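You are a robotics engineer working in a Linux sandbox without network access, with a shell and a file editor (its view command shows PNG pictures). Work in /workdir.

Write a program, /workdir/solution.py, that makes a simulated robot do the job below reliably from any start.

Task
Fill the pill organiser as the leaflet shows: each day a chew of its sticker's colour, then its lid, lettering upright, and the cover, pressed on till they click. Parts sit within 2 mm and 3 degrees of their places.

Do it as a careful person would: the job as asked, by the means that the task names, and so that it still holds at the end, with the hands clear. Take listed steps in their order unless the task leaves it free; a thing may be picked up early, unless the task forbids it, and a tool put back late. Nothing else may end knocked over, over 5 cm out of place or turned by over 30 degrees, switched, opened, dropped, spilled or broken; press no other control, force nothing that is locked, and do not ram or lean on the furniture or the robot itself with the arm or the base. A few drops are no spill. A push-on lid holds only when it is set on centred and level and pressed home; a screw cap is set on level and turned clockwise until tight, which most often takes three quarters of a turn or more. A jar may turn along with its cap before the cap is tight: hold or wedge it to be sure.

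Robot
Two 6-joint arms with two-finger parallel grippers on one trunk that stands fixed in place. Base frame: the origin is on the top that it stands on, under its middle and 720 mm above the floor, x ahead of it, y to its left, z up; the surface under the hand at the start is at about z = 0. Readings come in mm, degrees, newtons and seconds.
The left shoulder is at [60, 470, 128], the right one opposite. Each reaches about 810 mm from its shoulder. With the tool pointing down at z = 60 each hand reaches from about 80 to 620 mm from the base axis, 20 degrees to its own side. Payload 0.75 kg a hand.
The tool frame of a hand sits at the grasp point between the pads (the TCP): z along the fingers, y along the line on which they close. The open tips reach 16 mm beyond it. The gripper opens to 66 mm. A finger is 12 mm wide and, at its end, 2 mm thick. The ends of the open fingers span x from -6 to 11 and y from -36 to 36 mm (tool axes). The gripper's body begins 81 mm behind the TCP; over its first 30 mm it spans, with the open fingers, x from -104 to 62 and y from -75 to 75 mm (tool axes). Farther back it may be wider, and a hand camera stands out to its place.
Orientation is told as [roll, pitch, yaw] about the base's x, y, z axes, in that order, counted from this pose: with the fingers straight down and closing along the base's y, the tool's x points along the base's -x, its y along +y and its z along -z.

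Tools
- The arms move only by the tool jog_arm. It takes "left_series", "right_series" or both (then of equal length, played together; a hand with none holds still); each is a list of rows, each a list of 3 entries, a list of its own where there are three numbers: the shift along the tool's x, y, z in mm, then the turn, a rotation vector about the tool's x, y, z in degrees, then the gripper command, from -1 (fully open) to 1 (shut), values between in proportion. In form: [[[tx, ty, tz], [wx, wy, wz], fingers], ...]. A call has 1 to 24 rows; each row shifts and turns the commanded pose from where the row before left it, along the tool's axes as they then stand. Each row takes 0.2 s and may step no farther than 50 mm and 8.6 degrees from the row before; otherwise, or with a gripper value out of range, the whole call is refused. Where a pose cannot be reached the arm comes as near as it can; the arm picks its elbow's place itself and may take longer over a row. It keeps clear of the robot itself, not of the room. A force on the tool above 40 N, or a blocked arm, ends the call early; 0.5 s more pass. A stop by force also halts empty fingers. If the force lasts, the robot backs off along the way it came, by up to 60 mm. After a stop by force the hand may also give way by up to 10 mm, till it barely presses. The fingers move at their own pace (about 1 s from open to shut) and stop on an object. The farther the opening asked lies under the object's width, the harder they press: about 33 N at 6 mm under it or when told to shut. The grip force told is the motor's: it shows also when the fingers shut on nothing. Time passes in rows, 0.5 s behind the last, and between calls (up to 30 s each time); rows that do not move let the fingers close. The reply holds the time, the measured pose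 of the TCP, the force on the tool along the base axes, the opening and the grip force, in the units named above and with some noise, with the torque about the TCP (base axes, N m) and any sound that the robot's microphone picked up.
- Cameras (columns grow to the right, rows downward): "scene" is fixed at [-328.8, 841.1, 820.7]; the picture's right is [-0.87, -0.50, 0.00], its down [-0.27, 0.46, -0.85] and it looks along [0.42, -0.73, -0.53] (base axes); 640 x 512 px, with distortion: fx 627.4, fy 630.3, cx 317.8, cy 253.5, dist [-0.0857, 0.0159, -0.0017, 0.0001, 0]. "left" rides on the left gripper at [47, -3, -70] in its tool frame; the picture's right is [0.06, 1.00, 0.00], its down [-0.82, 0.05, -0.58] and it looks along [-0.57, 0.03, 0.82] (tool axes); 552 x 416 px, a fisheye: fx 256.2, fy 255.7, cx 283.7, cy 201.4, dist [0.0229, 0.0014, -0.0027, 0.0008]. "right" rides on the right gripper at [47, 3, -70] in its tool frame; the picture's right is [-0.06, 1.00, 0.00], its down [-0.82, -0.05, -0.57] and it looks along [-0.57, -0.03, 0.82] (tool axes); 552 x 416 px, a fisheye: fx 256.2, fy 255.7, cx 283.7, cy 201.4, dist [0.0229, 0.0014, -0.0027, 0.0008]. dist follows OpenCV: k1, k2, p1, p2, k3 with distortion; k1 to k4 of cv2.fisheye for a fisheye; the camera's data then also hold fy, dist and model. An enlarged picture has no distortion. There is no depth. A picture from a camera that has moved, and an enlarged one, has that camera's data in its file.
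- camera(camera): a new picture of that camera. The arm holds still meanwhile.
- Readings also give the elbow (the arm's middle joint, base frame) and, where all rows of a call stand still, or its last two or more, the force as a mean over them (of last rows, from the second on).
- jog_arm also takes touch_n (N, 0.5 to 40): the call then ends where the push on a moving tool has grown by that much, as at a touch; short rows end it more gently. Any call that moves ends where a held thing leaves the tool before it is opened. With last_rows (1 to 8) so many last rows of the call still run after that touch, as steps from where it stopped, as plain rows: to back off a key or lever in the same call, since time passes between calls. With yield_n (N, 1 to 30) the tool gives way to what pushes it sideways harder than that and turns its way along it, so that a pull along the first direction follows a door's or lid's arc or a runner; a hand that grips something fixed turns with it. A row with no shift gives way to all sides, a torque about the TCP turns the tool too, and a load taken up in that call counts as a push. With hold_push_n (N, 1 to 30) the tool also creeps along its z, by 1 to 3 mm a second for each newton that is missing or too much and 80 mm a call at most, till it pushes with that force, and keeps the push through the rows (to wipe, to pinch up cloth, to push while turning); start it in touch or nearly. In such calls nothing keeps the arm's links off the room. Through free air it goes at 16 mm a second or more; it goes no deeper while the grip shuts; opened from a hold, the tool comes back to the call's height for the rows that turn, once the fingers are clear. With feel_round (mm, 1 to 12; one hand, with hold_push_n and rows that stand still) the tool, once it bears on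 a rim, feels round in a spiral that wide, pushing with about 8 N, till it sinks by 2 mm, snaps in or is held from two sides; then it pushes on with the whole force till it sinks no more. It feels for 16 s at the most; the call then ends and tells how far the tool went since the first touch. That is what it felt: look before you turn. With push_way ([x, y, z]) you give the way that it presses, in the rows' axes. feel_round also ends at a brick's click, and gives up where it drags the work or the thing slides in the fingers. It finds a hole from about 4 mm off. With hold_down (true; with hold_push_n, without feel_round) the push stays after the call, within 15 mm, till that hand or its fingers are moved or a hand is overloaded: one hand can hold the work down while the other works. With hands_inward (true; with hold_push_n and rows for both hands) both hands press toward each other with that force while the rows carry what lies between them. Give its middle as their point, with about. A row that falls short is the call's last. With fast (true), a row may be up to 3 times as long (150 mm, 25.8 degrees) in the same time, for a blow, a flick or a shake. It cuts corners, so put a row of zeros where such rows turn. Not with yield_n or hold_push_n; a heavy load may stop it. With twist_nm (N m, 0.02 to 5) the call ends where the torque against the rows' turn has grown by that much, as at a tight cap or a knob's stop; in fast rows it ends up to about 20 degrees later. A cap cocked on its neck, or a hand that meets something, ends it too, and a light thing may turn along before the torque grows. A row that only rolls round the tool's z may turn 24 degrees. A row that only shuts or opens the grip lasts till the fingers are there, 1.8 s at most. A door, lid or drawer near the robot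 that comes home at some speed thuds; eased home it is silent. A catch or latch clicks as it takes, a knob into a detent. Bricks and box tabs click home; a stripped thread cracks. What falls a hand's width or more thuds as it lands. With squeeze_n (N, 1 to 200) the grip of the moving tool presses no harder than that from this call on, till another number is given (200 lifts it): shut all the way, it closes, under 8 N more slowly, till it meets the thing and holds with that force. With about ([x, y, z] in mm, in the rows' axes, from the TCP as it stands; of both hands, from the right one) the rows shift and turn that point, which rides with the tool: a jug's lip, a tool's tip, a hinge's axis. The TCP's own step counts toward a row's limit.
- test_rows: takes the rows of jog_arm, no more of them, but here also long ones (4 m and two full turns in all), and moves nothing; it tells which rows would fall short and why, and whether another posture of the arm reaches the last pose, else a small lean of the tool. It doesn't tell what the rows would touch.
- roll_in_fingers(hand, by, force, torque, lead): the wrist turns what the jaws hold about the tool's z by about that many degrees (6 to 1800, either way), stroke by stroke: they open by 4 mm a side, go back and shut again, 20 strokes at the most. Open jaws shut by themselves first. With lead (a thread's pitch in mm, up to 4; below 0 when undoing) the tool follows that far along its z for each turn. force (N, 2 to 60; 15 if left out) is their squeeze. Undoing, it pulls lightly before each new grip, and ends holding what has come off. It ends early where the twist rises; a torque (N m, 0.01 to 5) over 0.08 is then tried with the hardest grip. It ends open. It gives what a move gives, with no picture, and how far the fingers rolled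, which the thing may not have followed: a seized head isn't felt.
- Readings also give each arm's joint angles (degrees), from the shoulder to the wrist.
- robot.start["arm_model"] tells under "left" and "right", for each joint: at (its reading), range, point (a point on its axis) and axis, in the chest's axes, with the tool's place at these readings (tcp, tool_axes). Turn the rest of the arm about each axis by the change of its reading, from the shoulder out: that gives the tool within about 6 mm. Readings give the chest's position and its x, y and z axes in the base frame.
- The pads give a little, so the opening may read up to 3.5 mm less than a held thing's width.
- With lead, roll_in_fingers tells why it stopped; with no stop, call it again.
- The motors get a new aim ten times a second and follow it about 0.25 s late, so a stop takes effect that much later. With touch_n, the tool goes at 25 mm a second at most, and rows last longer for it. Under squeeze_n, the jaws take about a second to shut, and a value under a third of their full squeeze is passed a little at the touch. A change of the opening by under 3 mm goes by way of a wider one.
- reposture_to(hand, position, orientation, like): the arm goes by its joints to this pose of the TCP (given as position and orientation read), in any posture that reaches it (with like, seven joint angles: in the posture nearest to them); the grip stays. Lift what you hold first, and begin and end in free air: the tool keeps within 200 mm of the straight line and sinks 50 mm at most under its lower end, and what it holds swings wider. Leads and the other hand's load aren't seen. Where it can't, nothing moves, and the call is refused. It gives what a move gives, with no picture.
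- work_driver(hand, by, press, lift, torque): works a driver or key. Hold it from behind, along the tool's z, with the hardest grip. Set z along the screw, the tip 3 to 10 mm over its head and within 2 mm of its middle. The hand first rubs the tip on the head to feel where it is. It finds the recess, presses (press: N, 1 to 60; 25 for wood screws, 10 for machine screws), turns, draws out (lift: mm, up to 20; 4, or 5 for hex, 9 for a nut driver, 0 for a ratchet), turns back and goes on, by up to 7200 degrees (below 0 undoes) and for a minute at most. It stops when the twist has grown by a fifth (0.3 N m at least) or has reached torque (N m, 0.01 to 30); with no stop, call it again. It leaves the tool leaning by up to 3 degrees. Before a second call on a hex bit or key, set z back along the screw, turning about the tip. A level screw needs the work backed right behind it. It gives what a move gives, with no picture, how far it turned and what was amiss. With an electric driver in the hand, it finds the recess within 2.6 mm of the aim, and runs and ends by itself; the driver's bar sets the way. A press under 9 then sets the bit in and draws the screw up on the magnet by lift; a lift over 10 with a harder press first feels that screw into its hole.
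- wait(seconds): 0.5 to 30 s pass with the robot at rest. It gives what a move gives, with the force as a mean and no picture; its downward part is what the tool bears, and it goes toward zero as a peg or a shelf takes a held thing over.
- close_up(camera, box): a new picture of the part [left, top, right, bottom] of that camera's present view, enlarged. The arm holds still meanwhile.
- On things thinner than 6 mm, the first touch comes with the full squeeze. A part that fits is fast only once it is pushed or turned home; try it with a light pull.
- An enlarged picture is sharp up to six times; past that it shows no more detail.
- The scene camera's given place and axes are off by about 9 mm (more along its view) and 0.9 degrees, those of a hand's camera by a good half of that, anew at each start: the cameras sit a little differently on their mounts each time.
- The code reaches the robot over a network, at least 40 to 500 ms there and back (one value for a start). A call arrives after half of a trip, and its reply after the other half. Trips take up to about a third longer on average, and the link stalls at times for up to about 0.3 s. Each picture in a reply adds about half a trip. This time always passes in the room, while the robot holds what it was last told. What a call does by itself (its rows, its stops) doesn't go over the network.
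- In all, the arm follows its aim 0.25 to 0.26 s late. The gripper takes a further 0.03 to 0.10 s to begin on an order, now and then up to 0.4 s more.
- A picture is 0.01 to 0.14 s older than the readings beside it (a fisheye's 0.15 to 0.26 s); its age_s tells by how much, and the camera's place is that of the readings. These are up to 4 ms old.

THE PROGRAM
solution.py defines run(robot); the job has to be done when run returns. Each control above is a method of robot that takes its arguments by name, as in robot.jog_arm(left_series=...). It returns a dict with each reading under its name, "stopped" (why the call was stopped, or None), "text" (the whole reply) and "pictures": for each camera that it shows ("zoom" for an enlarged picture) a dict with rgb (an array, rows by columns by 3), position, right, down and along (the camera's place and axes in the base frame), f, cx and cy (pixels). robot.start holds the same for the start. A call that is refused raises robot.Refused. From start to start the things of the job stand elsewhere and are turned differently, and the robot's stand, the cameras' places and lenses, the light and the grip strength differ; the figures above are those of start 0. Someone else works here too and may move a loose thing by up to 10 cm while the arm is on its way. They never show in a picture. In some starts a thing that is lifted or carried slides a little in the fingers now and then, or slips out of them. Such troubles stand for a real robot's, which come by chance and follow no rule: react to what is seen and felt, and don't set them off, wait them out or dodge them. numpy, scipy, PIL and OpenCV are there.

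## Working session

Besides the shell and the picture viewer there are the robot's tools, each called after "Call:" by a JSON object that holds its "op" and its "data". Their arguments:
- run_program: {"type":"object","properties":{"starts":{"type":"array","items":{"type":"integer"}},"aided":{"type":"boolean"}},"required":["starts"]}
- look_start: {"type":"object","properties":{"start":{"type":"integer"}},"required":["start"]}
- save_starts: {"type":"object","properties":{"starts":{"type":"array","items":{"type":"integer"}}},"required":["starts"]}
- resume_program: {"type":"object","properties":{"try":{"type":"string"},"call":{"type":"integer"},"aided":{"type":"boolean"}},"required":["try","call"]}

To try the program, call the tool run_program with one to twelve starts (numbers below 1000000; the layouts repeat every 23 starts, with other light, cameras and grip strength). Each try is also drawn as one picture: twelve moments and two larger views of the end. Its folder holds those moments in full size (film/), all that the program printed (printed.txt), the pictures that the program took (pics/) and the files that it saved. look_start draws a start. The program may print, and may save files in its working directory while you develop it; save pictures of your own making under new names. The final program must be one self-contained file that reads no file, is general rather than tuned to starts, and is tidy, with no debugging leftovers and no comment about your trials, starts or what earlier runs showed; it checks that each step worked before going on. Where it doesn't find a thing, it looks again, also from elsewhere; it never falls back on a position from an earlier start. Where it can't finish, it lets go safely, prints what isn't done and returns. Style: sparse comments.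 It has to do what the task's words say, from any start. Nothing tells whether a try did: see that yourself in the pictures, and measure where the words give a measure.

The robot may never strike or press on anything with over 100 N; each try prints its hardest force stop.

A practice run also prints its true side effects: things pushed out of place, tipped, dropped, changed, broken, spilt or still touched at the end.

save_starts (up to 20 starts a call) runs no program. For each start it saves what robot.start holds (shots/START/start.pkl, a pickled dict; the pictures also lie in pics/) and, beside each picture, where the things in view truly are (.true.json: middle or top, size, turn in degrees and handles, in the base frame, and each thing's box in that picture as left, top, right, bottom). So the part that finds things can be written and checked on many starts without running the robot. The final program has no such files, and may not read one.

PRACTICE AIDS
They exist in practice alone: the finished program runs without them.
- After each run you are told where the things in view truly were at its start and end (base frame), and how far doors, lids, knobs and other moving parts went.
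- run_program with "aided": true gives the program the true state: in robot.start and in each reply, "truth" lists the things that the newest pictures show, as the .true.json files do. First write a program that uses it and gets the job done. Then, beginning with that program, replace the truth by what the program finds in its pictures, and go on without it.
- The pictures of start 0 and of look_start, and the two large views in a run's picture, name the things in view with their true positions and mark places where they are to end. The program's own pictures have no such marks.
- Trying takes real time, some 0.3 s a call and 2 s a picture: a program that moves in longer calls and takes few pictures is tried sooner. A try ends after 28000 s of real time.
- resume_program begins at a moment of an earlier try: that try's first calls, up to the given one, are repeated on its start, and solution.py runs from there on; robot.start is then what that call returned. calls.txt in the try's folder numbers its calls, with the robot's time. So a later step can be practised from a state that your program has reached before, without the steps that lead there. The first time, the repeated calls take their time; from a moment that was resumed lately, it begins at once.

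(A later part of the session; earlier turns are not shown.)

Call:
{"op": "run_program", "data": {"starts": [59,60,61,62,63,64,65,66,67,68,69,70]}}

```text
start 59: the program ran to its end; ended at 844 s after 558 calls; force stops 0; side effects: none; picture: runs/043_start59/film.png
truly, at the start (base frame, mm): calcium chew middle [423.0, 374.0, 7.0], turned -25.0 degrees; iron chew middle [234.0, 93.0, 7.0], turned 67.0 degrees; calcium chew middle [403.0, 211.0, 7.0], turned 148.0 degrees; zinc chew middle [192.0, 108.0, 7.0], turned -95.0 degrees; iron chew middle [451.0, 160.0, 7.0], turned -119.0 degrees; calcium chew middle [167.0, 144.0, 7.0], turned 105.0 degrees; zinc chew middle [168.0, 211.0, 7.0], turned -11.0 degrees; monday lid middle [302.0, -441.0, 8.0], turned -108.0 degrees; tuesday lid middle [271.0, -228.0, 8.0], turned -156.0 degrees; wednesday lid middle [182.0, -103.0, 8.0], turned -158.0 degrees; thursday lid middle [217.0, -21.0, 8.0], turned 114.0 degrees; friday lid middle [220.0, -343.0, 8.0], turned -122.0 degrees; saturday lid middle [467.0, -414.0, 8.0], turned -115.0 degrees; sunday lid middle [378.0, -367.0, 8.0], turned -119.0 degrees; organiser cover middle [448.0, -71.0, 13.0], turned -104.0 degrees; pill organiser middle [318.0, -40.0, 20.0], turned -90.0 degrees
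truly, at the end (base frame, mm): calcium chew middle [330.0, -111.0, 16.0], turned 89.0 degrees; monday lid middle [329.0, 69.0, 37.0], turned -90.0 degrees; tuesday lid middle [329.0, 33.0, 37.0], turned -90.0 degrees; wednesday lid middle [329.0, -3.0, 37.0], turned -90.0 degrees; thursday lid middle [329.0, -39.0, 37.0], turned -90.0 degrees; friday lid middle [329.0, -75.0, 37.0], turned -90.0 degrees; saturday lid middle [329.0, -111.0, 37.0], turned -90.0 degrees; sunday lid middle [329.0, -147.0, 37.0], turned -90.0 degrees; organiser cover middle [329.0, -39.0, 35.0], turned -90.0 degrees; price ticket middle [230.0, 442.0, 29.0], turned -90.0 degrees; lane divider middle [377.0, 421.0, 30.0], turned -90.0 degrees; lane divider middle [377.0, 457.0, 30.0], turned -90.0 degrees; price ticket middle [230.0, 354.0, 29.0], turned -90.0 degrees; lane divider middle [377.0, 493.0, 30.0], turned -90.0 degrees; ticket holder middle [230.0, 442.0, 8.0], turned -90.0 degrees; price ticket middle [230.0, 530.0, 29.0], turned -90.0 degrees
[558] Not done: Tuesday's lid clicked, but was not seen in its place
i0:1.0/0.4 c0:0.9/0.5 i1:0.3/0.2 c1:0.6/0.1 i2:0.8/0.1 c2:0.5/0.2 i3:0.1/0.1 c3:0.3/0.0 i4:0.8/0.2 c4:0.8/0.1 i5:0.5/0.4 c5:0.4/0.6 i6:0.8/0.3 c6:0.9/0.3 left 0 calls 559 clock 844.0 real 1616 MB 435

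start 60: the program did not end by itself; ended at 820 s after 520 calls; force stops 0; side effects: none; picture: runs/043_start60/film.png
truly, at the start (base frame, mm): calcium chew middle [374.0, 93.0, 7.0], turned -83.0 degrees; iron chew middle [220.0, 188.0, 7.0], turned -90.0 degrees; calcium chew middle [246.0, 90.0, 7.0], turned -160.0 degrees; zinc chew middle [440.0, 136.0, 7.0], turned -86.0 degrees; iron chew middle [458.0, 180.0, 7.0], turned -137.0 degrees; calcium chew middle [213.0, 42.0, 7.0], turned -63.0 degrees; zinc chew middle [277.0, 143.0, 7.0], turned -152.0 degrees; monday lid middle [314.0, -462.0, 8.0], turned 123.0 degrees; tuesday lid middle [230.0, -322.0, 8.0], turned -176.0 degrees; wednesday lid middle [437.0, -299.0, 8.0], turned -175.0 degrees; thursday lid middle [161.0, -358.0, 8.0], turned -139.0 degrees; friday lid middle [214.0, -109.0, 8.0], turned 79.0 degrees; saturday lid middle [158.0, -254.0, 8.0], turned 47.0 degrees; sunday lid middle [441.0, -393.0, 8.0], turned 159.0 degrees; organiser cover middle [453.0, -86.0, 13.0], turned -101.0 degrees; pill organiser middle [318.0, -90.0, 20.0], turned -90.0 degrees
truly, at the end (base frame, mm): zinc chew middle [331.0, -197.0, 16.0], turned -90.0 degrees; monday lid middle [331.0, 19.0, 37.0], turned -90.0 degrees; tuesday lid middle [331.0, -17.0, 37.0], turned -90.0 degrees; wednesday lid middle [331.0, -53.0, 37.0], turned -90.0 degrees; thursday lid middle [331.0, -89.0, 37.0], turned -90.0 degrees; friday lid middle [331.0, -125.0, 37.0], turned -90.0 degrees; saturday lid middle [331.0, -161.0, 37.0], turned -90.0 degrees; sunday lid middle [441.0, -393.0, 8.0], turned 159.0 degrees; organiser cover middle [453.0, -86.0, 13.0], turned -101.0 degrees; price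 ticket middle [230.0, 392.0, 29.0], turned -90.0 degrees; lane divider middle [377.0, 443.0, 30.0], turned -90.0 degrees; price ticket middle [230.0, 480.0, 29.0], turned -90.0 degrees; lane divider middle [377.0, 479.0, 30.0], turned -90.0 degrees; lane divider middle [377.0, 371.0, 30.0], turned -90.0 degrees; ticket holder middle [230.0, 392.0, 8.0], turned -90.0 degrees; divider holder middle [377.0, 425.0, 10.0], turned -90.0 degrees

start 61: the program ran to its end; ended at 376 s after 250 calls; force stops 0; side effects: none; picture: runs/043_start61/film.png
truly, at the start (base frame, mm): calcium chew middle [210.0, 70.0, 7.0], turned 98.0 degrees; iron chew middle [416.0, 275.0, 7.0], turned -81.0 degrees; calcium chew middle [203.0, -16.0, 7.0], turned 20.0 degrees; zinc chew middle [493.0, 254.0, 7.0], turned -47.0 degrees; iron chew middle [510.0, 97.0, 7.0], turned -39.0 degrees; calcium chew middle [107.0, 36.0, 7.0], turned -180.0 degrees; zinc chew middle [187.0, 167.0, 7.0], turned -11.0 degrees; monday lid middle [253.0, -267.0, 8.0], turned -61.0 degrees; tuesday lid middle [219.0, -166.0, 8.0], turned 153.0 degrees; wednesday lid middle [475.0, -328.0, 8.0], turned -104.0 degrees; thursday lid middle [137.0, -227.0, 8.0], turned 80.0 degrees; friday lid middle [353.0, -350.0, 8.0], turned 32.0 degrees; saturday lid middle [163.0, -95.0, 8.0], turned 99.0 degrees; sunday lid middle [175.0, -361.0, 8.0], turned -52.0 degrees; organiser cover middle [447.0, -123.0, 13.0], turned -89.0 degrees; pill organiser middle [318.0, -40.0, 20.0], turned -90.0 degrees
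truly, at the end (base frame, mm): calcium chew middle [329.0, 67.0, 16.0], turned -180.0 degrees; iron chew middle [330.0, 32.0, 16.0], turned 91.0 degrees; calcium chew middle [331.0, -5.0, 16.0], turned -180.0 degrees; zinc chew middle [330.0, -40.0, 16.0], turned 91.0 degrees; iron chew middle [82.0, -59.0, 7.0], turned -134.0 degrees; calcium chew middle [107.0, 36.0, 7.0], turned -180.0 degrees; zinc chew middle [187.0, 167.0, 7.0], turned -11.0 degrees; monday lid middle [253.0, -267.0, 8.0], turned -61.0 degrees; tuesday lid middle [219.0, -166.0, 8.0], turned 153.0 degrees; wednesday lid middle [475.0, -328.0, 8.0], turned -104.0 degrees; thursday lid middle [137.0, -227.0, 8.0], turned 80.0 degrees; friday lid middle [353.0, -350.0, 8.0], turned 32.0 degrees; saturday lid middle [163.0, -95.0, 8.0], turned 99.0 degrees; sunday lid middle [175.0, -361.0, 8.0], turned -52.0 degrees; organiser cover middle [447.0, -123.0, 13.0], turned -89.0 degrees; pill organiser middle [318.0, -40.0, 20.0], turned -90.0 degrees
[236] Trying again: the left arm does not reach
[239] Trying again: the left arm does not reach
[240] Trying again: the left arm does not reach
[241] Trying again: the left arm does not reach
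[242] Trying again: the left arm does not reach
[243] Trying again: the left arm does not reach
[244] Trying again: the left arm does not reach
[245] Trying again: the left arm does not reach
[246] Trying again: the left arm does not reach
[247] Trying again: the left arm does not reach
[248] Trying again: the left arm does not reach
[249] Trying again: the left arm does not reach
[250] Trying again: the left arm does not reach
[250] Stopped: the chew could not be put in its place
[250] Not done: Friday's chew; Saturday's chew; Sunday's chew; Monday's lid; Tuesday's lid; Wednesday's lid; Thursday's lid; Friday's lid; Saturday's lid; S
i0:0.5/0.2 c0:0.7/0.1 i1:1.0/0.3 c1:0.7/0.6 i2:0.8/0.1 c2:1.1/0.3 i3:0.4/0.7 c3:0.4/0.8 left 11 calls 251 clock 363.3 real 616 MB 371

start 62: the program ran to its end; ended at 841 s after 558 calls; force stops 0; side effects: none; picture: runs/043_start62/film.png
truly, at the start (base frame, mm): calcium chew middle [313.0, 199.0, 7.0], turned 11.0 degrees; iron chew middle [449.0, 203.0, 7.0], turned -137.0 degrees; calcium chew middle [142.0, -15.0, 7.0], turned 142.0 degrees; zinc chew middle [191.0, -94.0, 7.0], turned -161.0 degrees; iron chew middle [409.0, 194.0, 7.0], turned -164.0 degrees; calcium chew middle [401.0, 297.0, 7.0], turned 150.0 degrees; zinc chew middle [250.0, 215.0, 7.0], turned 93.0 degrees; monday lid middle [527.0, -459.0, 8.0], turned -126.0 degrees; tuesday lid middle [211.0, -146.0, 8.0], turned 105.0 degrees; wednesday lid middle [372.0, -352.0, 8.0], turned 72.0 degrees; thursday lid middle [249.0, -376.0, 8.0], turned -48.0 degrees; friday lid middle [197.0, -549.0, 8.0], turned 10.0 degrees; saturday lid middle [335.0, -447.0, 8.0], turned -120.0 degrees; sunday lid middle [135.0, -298.0, 8.0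], turned -52.0 degrees; organiser cover middle [423.0, -24.0, 13.0], turned 92.0 degrees; pill organiser middle [318.0, -90.0, 20.0], turned -90.0 degrees
truly, at the end (base frame, mm): zinc chew middle [330.0, -197.0, 16.0], turned 89.0 degrees; monday lid middle [330.0, 19.0, 37.0], turned -90.0 degrees; tuesday lid middle [330.0, -17.0, 37.0], turned -90.0 degrees; wednesday lid middle [330.0, -53.0, 37.0], turned -90.0 degrees; thursday lid middle [330.0, -89.0, 37.0], turned -90.0 degrees; friday lid middle [330.0, -125.0, 37.0], turned -90.0 degrees; saturday lid middle [330.0, -161.0, 37.0], turned -90.0 degrees; sunday lid middle [330.0, -197.0, 37.0], turned -90.0 degrees; organiser cover middle [330.0, -89.0, 35.0], turned 90.0 degrees; lane divider middle [377.0, 407.0, 30.0], turned -90.0 degrees; lane divider middle [377.0, 443.0, 30.0], turned -90.0 degrees; price ticket middle [230.0, 392.0, 29.0], turned -90.0 degrees; price ticket middle [230.0, 480.0, 29.0], turned -90.0 degrees; lane divider middle [377.0, 371.0, 30.0], turned -90.0 degrees; lane divider middle [377.0, 479.0, 30.0], turned -90.0 degrees; ticket holder middle [230.0, 392.0, 8.0], turned -90.0 degrees
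[558] The organiser is filled and closed.
i0:0.4/0.9 c0:0.4/0.4 i1:0.5/1.1 c1:0.7/1.1 i2:0.9/0.4 c2:0.8/0.6 i3:0.8/0.2 c3:1.1/0.2 i4:1.9/0.8 i4:1.0/0.1 c4:0.6/0.4 i5:0.8/1.0 c5:0.4/1.1 i6:0.4/0.6 c6:0.3/0.9 left 0 calls 559 clock 841.3 real 1639 MB 461

start 63: the program ran to its end; ended at 947 s after 617 calls; force stops 0; side effects: none; picture: runs/043_start63/film.png
truly, at the start (base frame, mm): calcium chew middle [274.0, 104.0, 7.0], turned -148.0 degrees; iron chew middle [154.0, -72.0, 7.0], turned 106.0 degrees; calcium chew middle [222.0, 14.0, 7.0], turned 14.0 degrees; zinc chew middle [446.0, 189.0, 7.0], turned -19.0 degrees; iron chew middle [284.0, 241.0, 7.0], turned -144.0 degrees; calcium chew middle [413.0, 124.0, 7.0], turned 158.0 degrees; zinc chew middle [498.0, 190.0, 7.0], turned -165.0 degrees; monday lid middle [445.0, -285.0, 8.0], turned -96.0 degrees; tuesday lid middle [290.0, -455.0, 8.0], turned -66.0 degrees; wednesday lid middle [147.0, -304.0, 8.0], turned 178.0 degrees; thursday lid middle [125.0, -169.0, 8.0], turned -95.0 degrees; friday lid middle [222.0, -47.0, 8.0], turned -14.0 degrees; saturday lid middle [497.0, -357.0, 8.0], turned 48.0 degrees; sunday lid middle [517.0, -462.0, 8.0], turned -67.0 degrees; organiser cover middle [442.0, -49.0, 13.0], turned -108.0 degrees; pill organiser middle [318.0, -90.0, 20.0], turned -90.0 degrees
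truly, at the end (base frame, mm): zinc chew middle [331.0, -196.0, 16.0], turned 180.0 degrees; monday lid middle [331.0, 19.0, 37.0], turned -90.0 degrees; tuesday lid middle [331.0, -17.0, 37.0], turned -90.0 degrees; wednesday lid middle [331.0, -53.0, 37.0], turned -90.0 degrees; thursday lid middle [331.0, -89.0, 37.0], turned -90.0 degrees; friday lid middle [331.0, -125.0, 37.0], turned -90.0 degrees; saturday lid middle [331.0, -161.0, 37.0], turned -90.0 degrees; sunday lid middle [331.0, -197.0, 37.0], turned -90.0 degrees; organiser cover middle [331.0, -89.0, 35.0], turned -90.0 degrees; price ticket middle [230.0, 392.0, 29.0], turned -90.0 degrees; lane divider middle [377.0, 407.0, 30.0], turned -90.0 degrees; lane divider middle [377.0, 443.0, 30.0], turned -90.0 degrees; price ticket middle [230.0, 480.0, 29.0], turned -90.0 degrees; lane divider middle [377.0, 371.0, 30.0], turned -90.0 degrees; lane divider middle [377.0, 479.0, 30.0], turned -90.0 degrees; ticket holder middle [230.0, 392.0, 8.0], turned -90.0 degrees
[617] The organiser is filled and closed.
i0:0.7/0.3 c0:0.7/0.1 i1:2.8/0.4 c1:3.1/0.4 i1:2.9/0.4 i1:0.8/0.3 c1:0.6/0.3 i2:1.0/0.2 c2:1.1/0.1 i3:0.9/0.4 c3:1.0/0.2 i4:0.8/0.1 c4:1.0/0.2 i5:0.7/0.2 c5:0.8/0.6 i6:0.6/0.1 c6:0.8/0.2 left 0 calls 618 clock 946.9 real 1779 MB 469

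start 64: the program ran to its end; ended at 960 s after 610 calls; force stops 0; side effects: none; picture: runs/043_start64/film.png
truly, at the start (base frame, mm): calcium chew middle [358.0, 72.0, 7.0], turned 85.0 degrees; iron chew middle [402.0, 58.0, 7.0], turned 17.0 degrees; calcium chew middle [159.0, 32.0, 7.0], turned 27.0 degrees; zinc chew middle [98.0, 133.0, 7.0], turned -126.0 degrees; iron chew middle [370.0, 111.0, 7.0], turned 126.0 degrees; calcium chew middle [206.0, 159.0, 7.0], turned -174.0 degrees; zinc chew middle [252.0, 244.0, 7.0], turned -102.0 degrees; monday lid middle [280.0, -474.0, 8.0], turned 102.0 degrees; tuesday lid middle [316.0, -543.0, 8.0], turned -92.0 degrees; wednesday lid middle [336.0, -339.0, 8.0], turned 83.0 degrees; thursday lid middle [442.0, -324.0, 8.0], turned -169.0 degrees; friday lid middle [109.0, -207.0, 8.0], turned -118.0 degrees; saturday lid middle [435.0, -433.0, 8.0], turned 131.0 degrees; sunday lid middle [187.0, -417.0, 8.0], turned 21.0 degrees; organiser cover middle [379.0, -120.0, 13.0], turned -89.0 degrees; pill organiser middle [268.0, -140.0, 20.0], turned -90.0 degrees
truly, at the end (base frame, mm): zinc chew middle [281.0, -246.0, 16.0], turned -179.0 degrees; monday lid middle [281.0, -31.0, 37.0], turned -90.0 degrees; tuesday lid middle [281.0, -67.0, 37.0], turned -90.0 degrees; wednesday lid middle [281.0, -103.0, 37.0], turned -90.0 degrees; thursday lid middle [281.0, -139.0, 37.0], turned -90.0 degrees; friday lid middle [281.0, -175.0, 37.0], turned -90.0 degrees; saturday lid middle [281.0, -211.0, 37.0], turned -91.0 degrees; sunday lid middle [281.0, -247.0, 37.0], turned -90.0 degrees; organiser cover middle [281.0, -139.0, 35.0], turned -90.0 degrees; lane divider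 middle [327.0, 429.0, 30.0], turned -90.0 degrees; lane divider middle [327.0, 393.0, 30.0], turned -90.0 degrees; lane divider middle [327.0, 357.0, 30.0], turned -90.0 degrees; lane divider middle [327.0, 321.0, 30.0], turned -90.0 degrees; divider holder middle [327.0, 375.0, 10.0], turned -90.0 degrees; price ticket middle [180.0, 430.0, 29.0], turned -90.0 degrees; price ticket middle [180.0, 342.0, 29.0], turned -90.0 degrees
[610] The organiser is filled and closed.
i0:0.4/0.1 c0:0.5/0.3 i1:1.0/0.6 c1:1.2/0.1 i2:0.1/0.3 c2:0.4/0.0 i3:0.6/0.3 c3:0.5/0.2 i4:0.7/0.8 c4:0.4/1.3 i5:0.9/0.4 c5:1.0/0.5 i6:0.4/0.1 c6:0.6/0.6 left 0 calls 611 clock 960.2 real 1798 MB 461

start 65: the program ran to its end; ended at 873 s after 581 calls; force stops 0; side effects: none; picture: runs/043_start65/film.png
truly, at the start (base frame, mm): calcium chew middle [200.0, -62.0, 7.0], turned 62.0 degrees; iron chew middle [333.0, 108.0, 7.0], turned 8.0 degrees; calcium chew middle [296.0, 187.0, 7.0], turned 42.0 degrees; zinc chew middle [132.0, 33.0, 7.0], turned -12.0 degrees; iron chew middle [213.0, 127.0, 7.0], turned 174.0 degrees; calcium chew middle [238.0, 174.0, 7.0], turned -47.0 degrees; zinc chew middle [242.0, 80.0, 7.0], turned 114.0 degrees; monday lid middle [509.0, -396.0, 8.0], turned -32.0 degrees; tuesday lid middle [450.0, -523.0, 8.0], turned 0.0 degrees; wednesday lid middle [186.0, -192.0, 8.0], turned 173.0 degrees; thursday lid middle [305.0, -331.0, 8.0], turned -81.0 degrees; friday lid middle [454.0, -312.0, 8.0], turned 90.0 degrees; saturday lid middle [268.0, -425.0, 8.0], turned 117.0 degrees; sunday lid middle [360.0, -440.0, 8.0], turned 161.0 degrees; organiser cover middle [425.0, -129.0, 13.0], turned -97.0 degrees; pill organiser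 middle [318.0, -90.0, 20.0], turned -90.0 degrees
truly, at the end (base frame, mm): calcium chew middle [330.0, 17.0, 16.0], turned 90.0 degrees; calcium chew middle [329.0, -163.0, 16.0], turned 179.0 degrees; zinc chew middle [331.0, -198.0, 16.0], turned 89.0 degrees; monday lid middle [330.0, 17.0, 37.0], turned -90.0 degrees; tuesday lid middle [330.0, -19.0, 37.0], turned -90.0 degrees; wednesday lid middle [330.0, -55.0, 37.0], turned -90.0 degrees; thursday lid middle [330.0, -91.0, 37.0], turned -90.0 degrees; friday lid middle [330.0, -127.0, 37.0], turned -90.0 degrees; saturday lid middle [330.0, -163.0, 37.0], turned -90.0 degrees; sunday lid middle [330.0, -199.0, 37.0], turned -90.0 degrees; organiser cover middle [330.0, -91.0, 35.0], turned -90.0 degrees; price ticket middle [230.0, 392.0, 29.0], turned -90.0 degrees; lane divider middle [377.0, 443.0, 30.0], turned -90.0 degrees; lane divider middle [377.0, 407.0, 30.0], turned -90.0 degrees; price ticket middle [230.0, 480.0, 29.0], turned -90.0 degrees; lane divider middle [377.0, 479.0, 30.0], turned -90.0 degrees
[581] The organiser is filled and closed.
i0:0.4/0.6 c0:0.8/0.4 i1:0.2/0.1 c1:0.1/0.1 i2:1.5/0.6 c2:1.3/0.3 i3:0.8/0.2 c3:0.4/0.1 i4:1.2/0.2 i4:0.7/0.6 c4:0.7/0.7 i5:0.8/0.2 c5:0.6/0.0 i6:0.8/0.9 c6:0.9/0.8 left 0 calls 582 clock 873.3 real 1765 MB 458

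start 66: the program ran to its end; ended at 915 s after 607 calls; force stops 0; side effects: none; picture: runs/043_start66/film.png
truly, at the start (base frame, mm): calcium chew middle [115.0, -74.0, 7.0], turned -77.0 degrees; iron chew middle [329.0, 226.0, 7.0], turned 106.0 degrees; calcium chew middle [221.0, 4.0, 7.0], turned 101.0 degrees; zinc chew middle [228.0, 62.0, 7.0], turned 64.0 degrees; iron chew middle [403.0, 89.0, 7.0], turned 172.0 degrees; calcium chew middle [136.0, 81.0, 7.0], turned 175.0 degrees; zinc chew middle [278.0, 94.0, 7.0], turned 79.0 degrees; monday lid middle [407.0, -407.0, 8.0], turned 167.0 degrees; tuesday lid middle [292.0, -323.0, 8.0], turned 65.0 degrees; wednesday lid middle [168.0, -133.0, 8.0], turned 12.0 degrees; thursday lid middle [194.0, -218.0, 8.0], turned -90.0 degrees; friday lid middle [232.0, -64.0, 8.0], turned 1.0 degrees; saturday lid middle [155.0, -18.0, 8.0], turned -47.0 degrees; sunday lid middle [110.0, -334.0, 8.0], turned 4.0 degrees; organiser cover middle [442.0, -115.0, 13.0], turned -90.0 degrees; pill organiser middle [318.0, -90.0, 20.0], turned -90.0 degrees
truly, at the end (base frame, mm): iron chew middle [331.0, -16.0, 16.0], turned 90.0 degrees; iron chew middle [332.0, -125.0, 16.0], turned -1.0 degrees; calcium chew middle [331.0, 18.0, 16.0], turned -90.0 degrees; zinc chew middle [331.0, -196.0, 16.0], turned 90.0 degrees; monday lid middle [331.0, 19.0, 37.0], turned -90.0 degrees; tuesday lid middle [331.0, -17.0, 37.0], turned -90.0 degrees; wednesday lid middle [331.0, -53.0, 37.0], turned -90.0 degrees; thursday lid middle [331.0, -89.0, 37.0], turned -90.0 degrees; friday lid middle [331.0, -125.0, 37.0], turned -90.0 degrees; saturday lid middle [331.0, -161.0, 37.0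], turned -90.0 degrees; sunday lid middle [331.0, -197.0, 37.0], turned -90.0 degrees; organiser cover middle [331.0, -89.0, 35.0], turned -90.0 degrees; lane divider middle [377.0, 443.0, 30.0], turned -90.0 degrees; lane divider middle [377.0, 407.0, 30.0], turned -90.0 degrees; lane divider middle [377.0, 479.0, 30.0], turned -90.0 degrees; lane divider middle [377.0, 371.0, 30.0], turned -90.0 degrees
[607] The organiser is filled and closed.
i0:1.2/0.1 i0:0.6/0.0 c0:0.4/0.1 i1:1.2/0.1 c1:1.6/0.3 i2:0.8/0.2 c2:0.5/0.1 i3:0.4/0.1 c3:0.6/0.2 i4:0.9/0.7 c4:0.7/0.6 i5:0.9/0.3 c5:1.1/0.0 i6:1.0/0.1 c6:1.2/0.2 left 0 calls 608 clock 914.8 real 1740 MB 458

start 67: the program ran to its end; ended at 853 s after 583 calls; force stops 0; side effects: none; picture: runs/043_start67/film.png
truly, at the start (base frame, mm): calcium chew middle [30.0, 186.0, 7.0], turned 38.0 degrees; iron chew middle [164.0, 135.0, 7.0], turned 33.0 degrees; calcium chew middle [236.0, 182.0, 7.0], turned -70.0 degrees; zinc chew middle [368.0, 55.0, 7.0], turned -121.0 degrees; iron chew middle [222.0, 246.0, 7.0], turned 173.0 degrees; calcium chew middle [144.0, -59.0, 7.0], turned -115.0 degrees; zinc chew middle [200.0, 289.0, 7.0], turned -41.0 degrees; monday lid middle [328.0, -483.0, 8.0], turned 33.0 degrees; tuesday lid middle [531.0, -305.0, 8.0], turned -59.0 degrees; wednesday lid middle [318.0, -243.0, 8.0], turned -7.0 degrees; thursday lid middle [159.0, -120.0, 8.0], turned -133.0 degrees; friday lid middle [134.0, 71.0, 8.0], turned -69.0 degrees; saturday lid middle [195.0, -247.0, 8.0], turned -68.0 degrees; sunday lid middle [50.0, -290.0, 8.0], turned 99.0 degrees; organiser cover middle [414.0, -107.0, 13.0], turned -104.0 degrees; pill organiser middle [268.0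, -40.0, 20.0], turned -90.0 degrees
truly, at the end (base frame, mm): calcium chew middle [281.0, -111.0, 16.0], turned 0.0 degrees; iron chew middle [281.0, -75.0, 16.0], turned 179.0 degrees; calcium chew middle [282.0, 70.0, 16.0], turned 90.0 degrees; zinc chew middle [281.0, -146.0, 16.0], turned -180.0 degrees; calcium chew middle [281.0, -4.0, 16.0], turned 0.0 degrees; zinc chew middle [282.0, -39.0, 16.0], turned -90.0 degrees; monday lid middle [281.0, 69.0, 37.0], turned -90.0 degrees; tuesday lid middle [281.0, 33.0, 37.0], turned -90.0 degrees; wednesday lid middle [281.0, -3.0, 37.0], turned -90.0 degrees; thursday lid middle [281.0, -39.0, 37.0], turned -90.0 degrees; friday lid middle [281.0, -75.0, 37.0], turned -90.0 degrees; saturday lid middle [281.0, -111.0, 37.0], turned -90.0 degrees; sunday lid middle [281.0, -147.0, 37.0], turned -90.0 degrees; organiser cover middle [281.0, -39.0, 35.0], turned -90.0 degrees; lane divider middle [327.0, 493.0, 30.0], turned -90.0 degrees; divider holder middle [327.0, 475.0, 10.0], turned -90.0 degrees
[583] The organiser is filled and closed.
i0:0.8/0.9 c0:0.4/0.4 i1:1.2/0.1 i1:0.3/0.5 c1:0.6/0.5 i2:1.1/0.2 c2:1.4/0.6 i3:1.3/0.8 i3:0.7/0.2 c3:0.6/0.3 i4:0.3/0.3 c4:0.3/0.4 i5:0.5/0.1 c5:0.3/0.3 i6:0.5/0.1 c6:0.9/0.2 left 0 calls 584 clock 853.1 real 1723 MB 435

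start 68: the program ran to its end; ended at 781 s after 530 calls; force stops 0; side effects: none; picture: runs/043_start68/film.png
truly, at the start (base frame, mm): calcium chew middle [85.0, 9.0, 7.0], turned 26.0 degrees; iron chew middle [306.0, 260.0, 7.0], turned 24.0 degrees; calcium chew middle [56.0, 244.0, 7.0], turned -13.0 degrees; zinc chew middle [124.0, -32.0, 7.0], turned 119.0 degrees; iron chew middle [130.0, 22.0, 7.0], turned 152.0 degrees; calcium chew middle [157.0, 133.0, 7.0], turned -64.0 degrees; zinc chew middle [319.0, 126.0, 7.0], turned -32.0 degrees; monday lid middle [146.0, -298.0, 8.0], turned 127.0 degrees; tuesday lid middle [93.0, -141.0, 8.0], turned -179.0 degrees; wednesday lid middle [326.0, -356.0, 8.0], turned 26.0 degrees; thursday lid middle [159.0, -142.0, 8.0], turned -80.0 degrees; friday lid middle [384.0, -442.0, 8.0], turned -15.0 degrees; saturday lid middle [279.0, -453.0, 8.0], turned -108.0 degrees; sunday lid middle [393.0, -183.0, 8.0], turned -76.0 degrees; organiser cover middle [392.0, 8.0, 13.0], turned -91.0 degrees; lane divider middle [327.0, 457.0, 30.0], turned -90.0 degrees
truly, at the end (base frame, mm): iron chew middle [281.0, 34.0, 16.0], turned -90.0 degrees; calcium chew middle [282.0, 68.0, 16.0], turned 89.0 degrees; zinc chew middle [281.0, -38.0, 16.0], turned 180.0 degrees; monday lid middle [281.0, 69.0, 37.0], turned -90.0 degrees; tuesday lid middle [281.0, 33.0, 37.0], turned -90.0 degrees; wednesday lid middle [281.0, -3.0, 37.0], turned -90.0 degrees; thursday lid middle [281.0, -39.0, 37.0], turned -90.0 degrees; friday lid middle [281.0, -75.0, 37.0], turned -90.0 degrees; saturday lid middle [281.0, -111.0, 37.0], turned -90.0 degrees; sunday lid middle [281.0, -147.0,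 37.0], turned -90.0 degrees; organiser cover middle [281.0, -39.0, 35.0], turned -90.0 degrees; lane divider middle [327.0, 421.0, 30.0], turned -90.0 degrees; lane divider middle [327.0, 457.0, 30.0], turned -90.0 degrees; lane divider middle [327.0, 493.0, 30.0], turned -90.0 degrees; lane divider middle [327.0, 529.0, 30.0], turned -90.0 degrees; price ticket middle [180.0, 442.0, 29.0], turned -90.0 degrees
[530] The organiser is filled and closed.
i0:0.9/0.5 c0:1.0/0.9 i1:1.7/1.2 i1:0.9/0.1 c1:1.2/0.0 i2:0.5/0.4 c2:0.6/0.4 i3:1.6/0.6 i3:0.4/0.3 c3:0.6/0.2 i4:0.2/0.2 c4:0.4/0.3 i5:0.6/0.1 c5:0.8/0.1 i6:0.8/0.1 c6:1.0/0.4 left 0 calls 531 clock 780.7 real 1625 MB 457

start 69: the program ran to its end; ended at 1033 s after 681 calls; force stops 0; side effects: none; picture: runs/043_start69/film.png
truly, at the start (base frame, mm): calcium chew middle [345.0, 181.0, 7.0], turned -69.0 degrees; iron chew middle [140.0, 135.0, 7.0], turned -126.0 degrees; calcium chew middle [183.0, -38.0, 7.0], turned -140.0 degrees; zinc chew middle [352.0, 103.0, 7.0], turned -167.0 degrees; iron chew middle [348.0, 287.0, 7.0], turned -123.0 degrees; calcium chew middle [226.0, 66.0, 7.0], turned 55.0 degrees; zinc chew middle [80.0, -60.0, 7.0], turned -177.0 degrees; monday lid middle [256.0, -294.0, 8.0], turned 91.0 degrees; tuesday lid middle [434.0, -341.0, 8.0], turned -75.0 degrees; wednesday lid middle [562.0, -344.0, 8.0], turned 71.0 degrees; thursday lid middle [157.0, -145.0, 8.0], turned 151.0 degrees; friday lid middle [350.0, -343.0, 8.0], turned 74.0 degrees; saturday lid middle [256.0, -513.0, 8.0], turned 51.0 degrees; sunday lid middle [232.0, -186.0, 8.0], turned -5.0 degrees; organiser cover middle [452.0, -57.0, 13.0], turned -78.0 degrees; pill organiser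 middle [318.0, -90.0, 20.0], turned -90.0 degrees
truly, at the end (base frame, mm): calcium chew middle [331.0, 18.0, 16.0], turned 89.0 degrees; zinc chew middle [329.0, -197.0, 16.0], turned 180.0 degrees; iron chew middle [330.0, -18.0, 16.0], turned 0.0 degrees; monday lid middle [330.0, 19.0, 37.0], turned -90.0 degrees; tuesday lid middle [330.0, -17.0, 37.0], turned -90.0 degrees; wednesday lid middle [330.0, -53.0, 37.0], turned -90.0 degrees; thursday lid middle [330.0, -89.0, 37.0], turned -90.0 degrees; friday lid middle [330.0, -125.0, 37.0], turned -90.0 degrees; saturday lid middle [330.0, -161.0, 37.0], turned -90.0 degrees; sunday lid middle [330.0, -197.0, 37.0], turned -90.0 degrees; organiser cover middle [330.0, -89.0, 35.0], turned -90.0 degrees; price ticket middle [230.0, 392.0, 29.0], turned -90.0 degrees; lane divider middle [377.0, 407.0, 30.0], turned -90.0 degrees; lane divider middle [377.0, 443.0, 30.0], turned -90.0 degrees; price ticket middle [230.0, 480.0, 29.0], turned -90.0 degrees; lane divider middle [377.0, 371.0, 30.0], turned -90.0 degrees
[681] The organiser is filled and closed.
i0:0.2/0.3 c0:0.5/0.6 i1:1.1/0.2 c1:1.4/0.1 i2:1.7/0.1 i2:0.5/0.3 c2:0.7/0.1 i3:0.5/0.6 c3:0.5/0.6 i4:2.3/0.2 c4:2.6/0.1 i4:2.3/0.1 i4:0.4/0.9 c4:0.7/0.7 i5:1.3/0.4 i5:0.4/0.0 c5:0.2/0.7 i6:0.4/0.2 c6:0.8/0.1 left 0 calls 682 clock 1033.2 real 1900 MB 445

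start 70: the program ran to its end; ended at 1164 s after 637 calls; force stops 0; side effects: none; picture: runs/043_start70/film.png
truly, at the start (base frame, mm): calcium chew middle [414.0, 141.0, 7.0], turned 129.0 degrees; iron chew middle [479.0, 79.0, 7.0], turned -35.0 degrees; calcium chew middle [250.0, 106.0, 7.0], turned 116.0 degrees; zinc chew middle [328.0, 137.0, 7.0], turned -13.0 degrees; iron chew middle [298.0, 90.0, 7.0], turned 137.0 degrees; calcium chew middle [164.0, 64.0, 7.0], turned -97.0 degrees; zinc chew middle [283.0, 249.0, 7.0], turned -161.0 degrees; monday lid middle [516.0, -401.0, 8.0], turned 30.0 degrees; tuesday lid middle [203.0, -277.0, 8.0], turned 90.0 degrees; wednesday lid middle [403.0, -488.0, 8.0], turned -127.0 degrees; thursday lid middle [366.0, -322.0, 8.0], turned 23.0 degrees; friday lid middle [122.0, -92.0, 8.0], turned -55.0 degrees; saturday lid middle [264.0, -370.0, 8.0], turned -128.0 degrees; sunday lid middle [188.0, -446.0, 8.0], turned -122.0 degrees; organiser cover middle [463.0, -138.0, 13.0], turned -82.0 degrees; pill organiser middle [318.0, -90.0, 20.0], turned -90.0 degrees
truly, at the end (base frame, mm): calcium chew middle [328.0, 19.0, 16.0], turned -1.0 degrees; zinc chew middle [330.0, -196.0, 16.0], turned -1.0 degrees; monday lid middle [329.0, 19.0, 37.0], turned -90.0 degrees; tuesday lid middle [329.0, -17.0, 37.0], turned -90.0 degrees; wednesday lid middle [329.0, -53.0, 37.0], turned -90.0 degrees; thursday lid middle [329.0, -89.0, 37.0], turned -90.0 degrees; friday lid middle [330.0, -125.0, 37.0], turned -90.0 degrees; saturday lid middle [330.0, -161.0, 37.0], turned -90.0 degrees; sunday lid middle [330.0, -197.0, 37.0], turned -90.0 degrees; organiser cover middle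 [329.0, -89.0, 35.0], turned -90.0 degrees; price ticket middle [230.0, 392.0, 29.0], turned -90.0 degrees; lane divider middle [377.0, 443.0, 30.0], turned -90.0 degrees; lane divider middle [377.0, 407.0, 30.0], turned -90.0 degrees; price ticket middle [230.0, 480.0, 29.0], turned -90.0 degrees; lane divider middle [377.0, 371.0, 30.0], turned -90.0 degrees; ticket holder middle [230.0, 392.0, 8.0], turned -90.0 degrees
[637] The organiser is filled and closed.
i0:1.0/0.4 c0:1.0/0.4 i1:0.6/0.1 c1:0.8/0.1 i2:0.8/0.5 c2:0.5/0.3 i3:0.9/0.6 c3:1.0/0.8 i4:0.8/0.3 c4:0.6/0.2 i5:1.2/0.4 c5:1.5/0.3 i6:1.0/0.0 c6:1.0/0.1 left 0 calls 638 clock 1163.6 real 1992 MB 436
```

```bash
cd /workdir; ls runs/043_start60 | grep -v "^o0"; cat runs/043_start60/printed.txt | tail; tail -15 runs/043_start60/trace.txt | cut -c1-200; tail -5 runs/043_start60/calls.txt | cut -c1-300; echo; grep -n "" runs/043_start61/trace.txt | tail -50 | cut -c1-200
```

```text
calls.txt
film
film.png
pics
printed.txt
solution.py
trace.txt
[504]   settle 0.66
[505]   fingers 0.0 gap 47.1 moved [ 0.2  0.1 -0.  -0.1  0.1  0.2] elbow 140
[505]   grip Saturday lid 47.1 [-0.3  0.  -0.5  0.  -0.2  0. ]
[508]   measure Saturday lid 0.92 175 [ 0.1  0.  -3.7 -0.4 -0.8  0.1]
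[508]   org True 0.81 181 [ 0.  -0.1  0.2  0.3 -0.1 -0.1]
[508]   on seat [ 0.5 -0.   9.  -0.3 -1.4  0.2]
[510]   settle 0.64
[512]   EVENT snap stopped in row 3 (right hand): it sank and bears again, or is held from two sides; the commanded pose is now the measured one
[512]   SNAP True Saturday lid [-0.2  0.4  0.5  0.2  0.4  0.4]
[512] DONE lid 5
[513]   fingers 61.0 gap 61.1 moved [-0.1 -0.  -0.   0.  -0.   0. ] elbow 103
[516]   org True 0.88 241 [-0.1 -0.1  0.   0.1 -0.3 -0.1]
[516]   measure Saturday lid 0.89 196 [ 0.4 -0.2  0.3 -0.   0.1  0.2]
[516] SEEN Saturday lid 5 [ 0.4 -0.2  0.   0.   0.   0.2] 
[516] PLAN Sunday lid right (np.False_, 0) [ 435.1 -395.9  158.8] -> [ 325.4 -198.8   29.   -90.1]
516 809.8 s close_up
517 810.6 s test_rows
518 816.1 s jog_arm
519 819.8 s jog_arm
520 820.0 s camera

179:[203]   org True 0.94 441 [-0.1 -0.1 -0.1  0.1 -0.5 -0. ]
180:[203]   letter 0.99 [ 0.  -0.4 -0.4  0.   0.9  0.8]
181:[203]   to_floor -0.4 0.993
182:[203] SEEN green chew 3 [-0.1 -0.4  0.   0.   0.   0.8] 
183:[203] DONE chew 3
184:[203] PLAN brown chew left (np.False_, -8) [509.8  95.3 -45. ] -> [  80.  -60.    0. -135.]
185:[208]   measure brown chew 0.97 121 [ 1.2 -0.1 -2.4 -0.2  0.7  0.7]
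186:[210]   measure brown chew 1.00 124 [ 0.2  0.3  0.9  0.1  0.  -0. ]
187:[213]   settle 1.27
188:[215]   settle 0.7
189:[216]   measure brown chew 1.00 124 [-0.2  0.   0.1 -0.   0.  -0. ]
190:[217]   fingers 0.0 gap 17.6 moved [ 1.  -0.   1.5  0.   0.1  0. ] elbow 50
191:[217]   grip brown chew 17.6 [ 1.2  0.   2.   0.  -0.4  0. ]
192:[218]   fingers 31.0 gap 30.6 moved [ 0.2  0.3 -0.1 -0.1  0.   0. ] elbow 51
193:[226]   settle 0.53
194:[227]   measure brown chew 1.00 124 [-1.  -0.2  0.1 -0.   0.   0.2]
195:[228]   fingers 0.0 gap 17.7 moved [-0.5  0.3 -0.1 -0.1 -0.1  0. ] elbow 50
196:[228]   grip brown chew 17.7 [-1.   0.   0.2  0.  -0.1  0. ]
197:[231]   settle 0.8
198:[234]   settle 0.98
199:[235]   fingers 28.7 gap 28.7 moved [-0.8  1.1 -0.2 -0.3 -0.2  0. ] elbow 71
200:[236] PUT DOWN [  80.  -60.    0.   -0.   -0. -135.]
201:[236] PLAN brown chew right (np.False_, 0) [ 80.4 -59.1  45.1] -> [329.2 -77.9   9.   89.6]
202:[236] PRINT Trying again: the left arm does not reach
203:[239] PLAN brown chew right (np.False_, 0) [ 81.5 -58.9  45. ] -> [329.2 -77.9   9.   89.6]
204:[239] PRINT Trying again: the left arm does not reach
205:[240] PLAN brown chew right (np.False_, 0) [ 81.5 -58.5  45. ] -> [329.2 -77.9   9.   89.6]
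206:[240] PRINT Trying again: the left arm does not reach
207:[241] PLAN brown chew right (np.False_, 0) [ 81.8 -58.2  45. ] -> [329.2 -77.9   9.   89.6]
208:[241] PRINT Trying again: the left arm does not reach
209:[242] PLAN brown chew right (np.False_, 0) [ 82. -58.  45.] -> [329.2 -77.9   9.   89.6]
210:[242] PRINT Trying again: the left arm does not reach
211:[243] PLAN brown chew right (np.False_, 0) [ 81.5 -57.6  45. ] -> [329.2 -77.9   9.   89.6]
212:[243] PRINT Trying again: the left arm does not reach
213:[244] PLAN brown chew right (np.False_, 0) [ 81.8 -57.4  45. ] -> [329.2 -77.9   9.   89.6]
214:[244] PRINT Trying again: the left arm does not reach
215:[245] PLAN brown chew right (np.False_, 0) [ 82.  -57.1  45. ] -> [329.2 -77.9   9.   89.6]
216:[245] PRINT Trying again: the left arm does not reach
217:[246] PLAN brown chew right (np.False_, 0) [ 82.  -57.1  45. ] -> [329.2 -77.9   9.   89.6]
218:[246] PRINT Trying again: the left arm does not reach
219:[247] PLAN brown chew right (np.False_, 0) [ 82.  -57.1  45. ] -> [329.2 -77.9   9.   89.6]
220:[247] PRINT Trying again: the left arm does not reach
221:[248] PLAN brown chew right (np.False_, 0) [ 81.8 -56.9  45. ] -> [329.2 -77.9   9.   89.6]
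222:[248] PRINT Trying again: the left arm does not reach
223:[249] PLAN brown chew right (np.False_, 0) [ 82.2 -56.5  45. ] -> [329.2 -77.9   9.   89.6]
224:[249] PRINT Trying again: the left arm does not reach
225:[250] PLAN brown chew right (np.False_, 0) [ 82.2 -56.5  45. ] -> [329.2 -77.9   9.   89.6]
226:[250] PRINT Trying again: the left arm does not reach
227:[250] PRINT Stopped: the chew could not be put in its place
228:[250] PRINT Not done: Friday's chew; Saturday's chew; Sunday's chew; Monday's lid; Tuesday's lid; Wednesday's lid; Thursday's lid; Friday's lid; Saturday's lid; Sunday's lid; the cover
```

```bash
cd /workdir; wc -c runs/043_start60/printed.txt; ls -la --time-style=full-iso runs/043_start60/pics | tail -5; ls -la --time-style=full-iso runs/043_start60 | tail -8; for s in 59 61 62 63 68; do ls -la --time-style=full-iso runs/043_start$s/log.pkl; done; free -m; dmesg 2>/dev/null | tail -5; cat /sys/fs/cgroup/memory.max /sys/fs/cgroup/memory.events 2>/dev/null
```

```text
0 runs/043_start60/printed.txt
-rw-r--r-- 1 agent agent 443724 1970-01-01 00:00:00.000000000 +0000 558_zoom.png
-rw-r--r-- 1 agent agent    199 1970-01-01 00:00:00.000000000 +0000 567_zoom.json
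-rw-r--r-- 1 agent agent 443607 1970-01-01 00:00:00.000000000 +0000 567_zoom.png
-rw-r--r-- 1 agent agent    276 1970-01-01 00:00:00.000000000 +0000 571_right.json
-rw-r--r-- 1 agent agent 332381 1970-01-01 00:00:00.000000000 +0000 571_right.png
-rw-r--r--  1 agent agent   62204 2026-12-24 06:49:01.726690221 +0000 o0499.jpg
-rw-r--r--  1 agent agent   67940 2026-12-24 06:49:14.377699627 +0000 o0501.jpg
-rw-r--r--  1 agent agent   77086 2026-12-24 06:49:30.294442204 +0000 o0508.jpg
-rw-r--r--  1 agent agent   80702 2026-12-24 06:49:39.816830731 +0000 o0516.jpg
drwxr-xr-x  2 agent agent   12288 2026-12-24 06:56:28.728598368 +0000 pics
-rw-r--r--  1 agent agent       0 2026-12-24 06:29:43.204613775 +0000 printed.txt
-rw-r--r--  1 agent agent  110901 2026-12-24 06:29:42.622112379 +0000 solution.py
-rw-r--r--  1 agent agent   23303 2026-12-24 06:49:39.817952141 +0000 trace.txt
-rw-r--r-- 1 agent agent 52284840 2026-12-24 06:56:43.142458024 +0000 runs/043_start59/log.pkl
-rw-r--r-- 1 agent agent 31494472 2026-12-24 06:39:37.935099346 +0000 runs/043_start61/log.pkl
-rw-r--r-- 1 agent agent 47626686 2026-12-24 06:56:39.442457889 +0000 runs/043_start62/log.pkl
-rw-r--r-- 1 agent agent 48526192 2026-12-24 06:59:26.294463987 +0000 runs/043_start63/log.pkl
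-rw-r--r-- 1 agent agent 59464566 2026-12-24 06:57:16.750459252 +0000 runs/043_start68/log.pkl
               total        used        free      shared  buff/cache   available
Mem:            3984         392        3168          13         669        3592
Swap:              0           0           0
```

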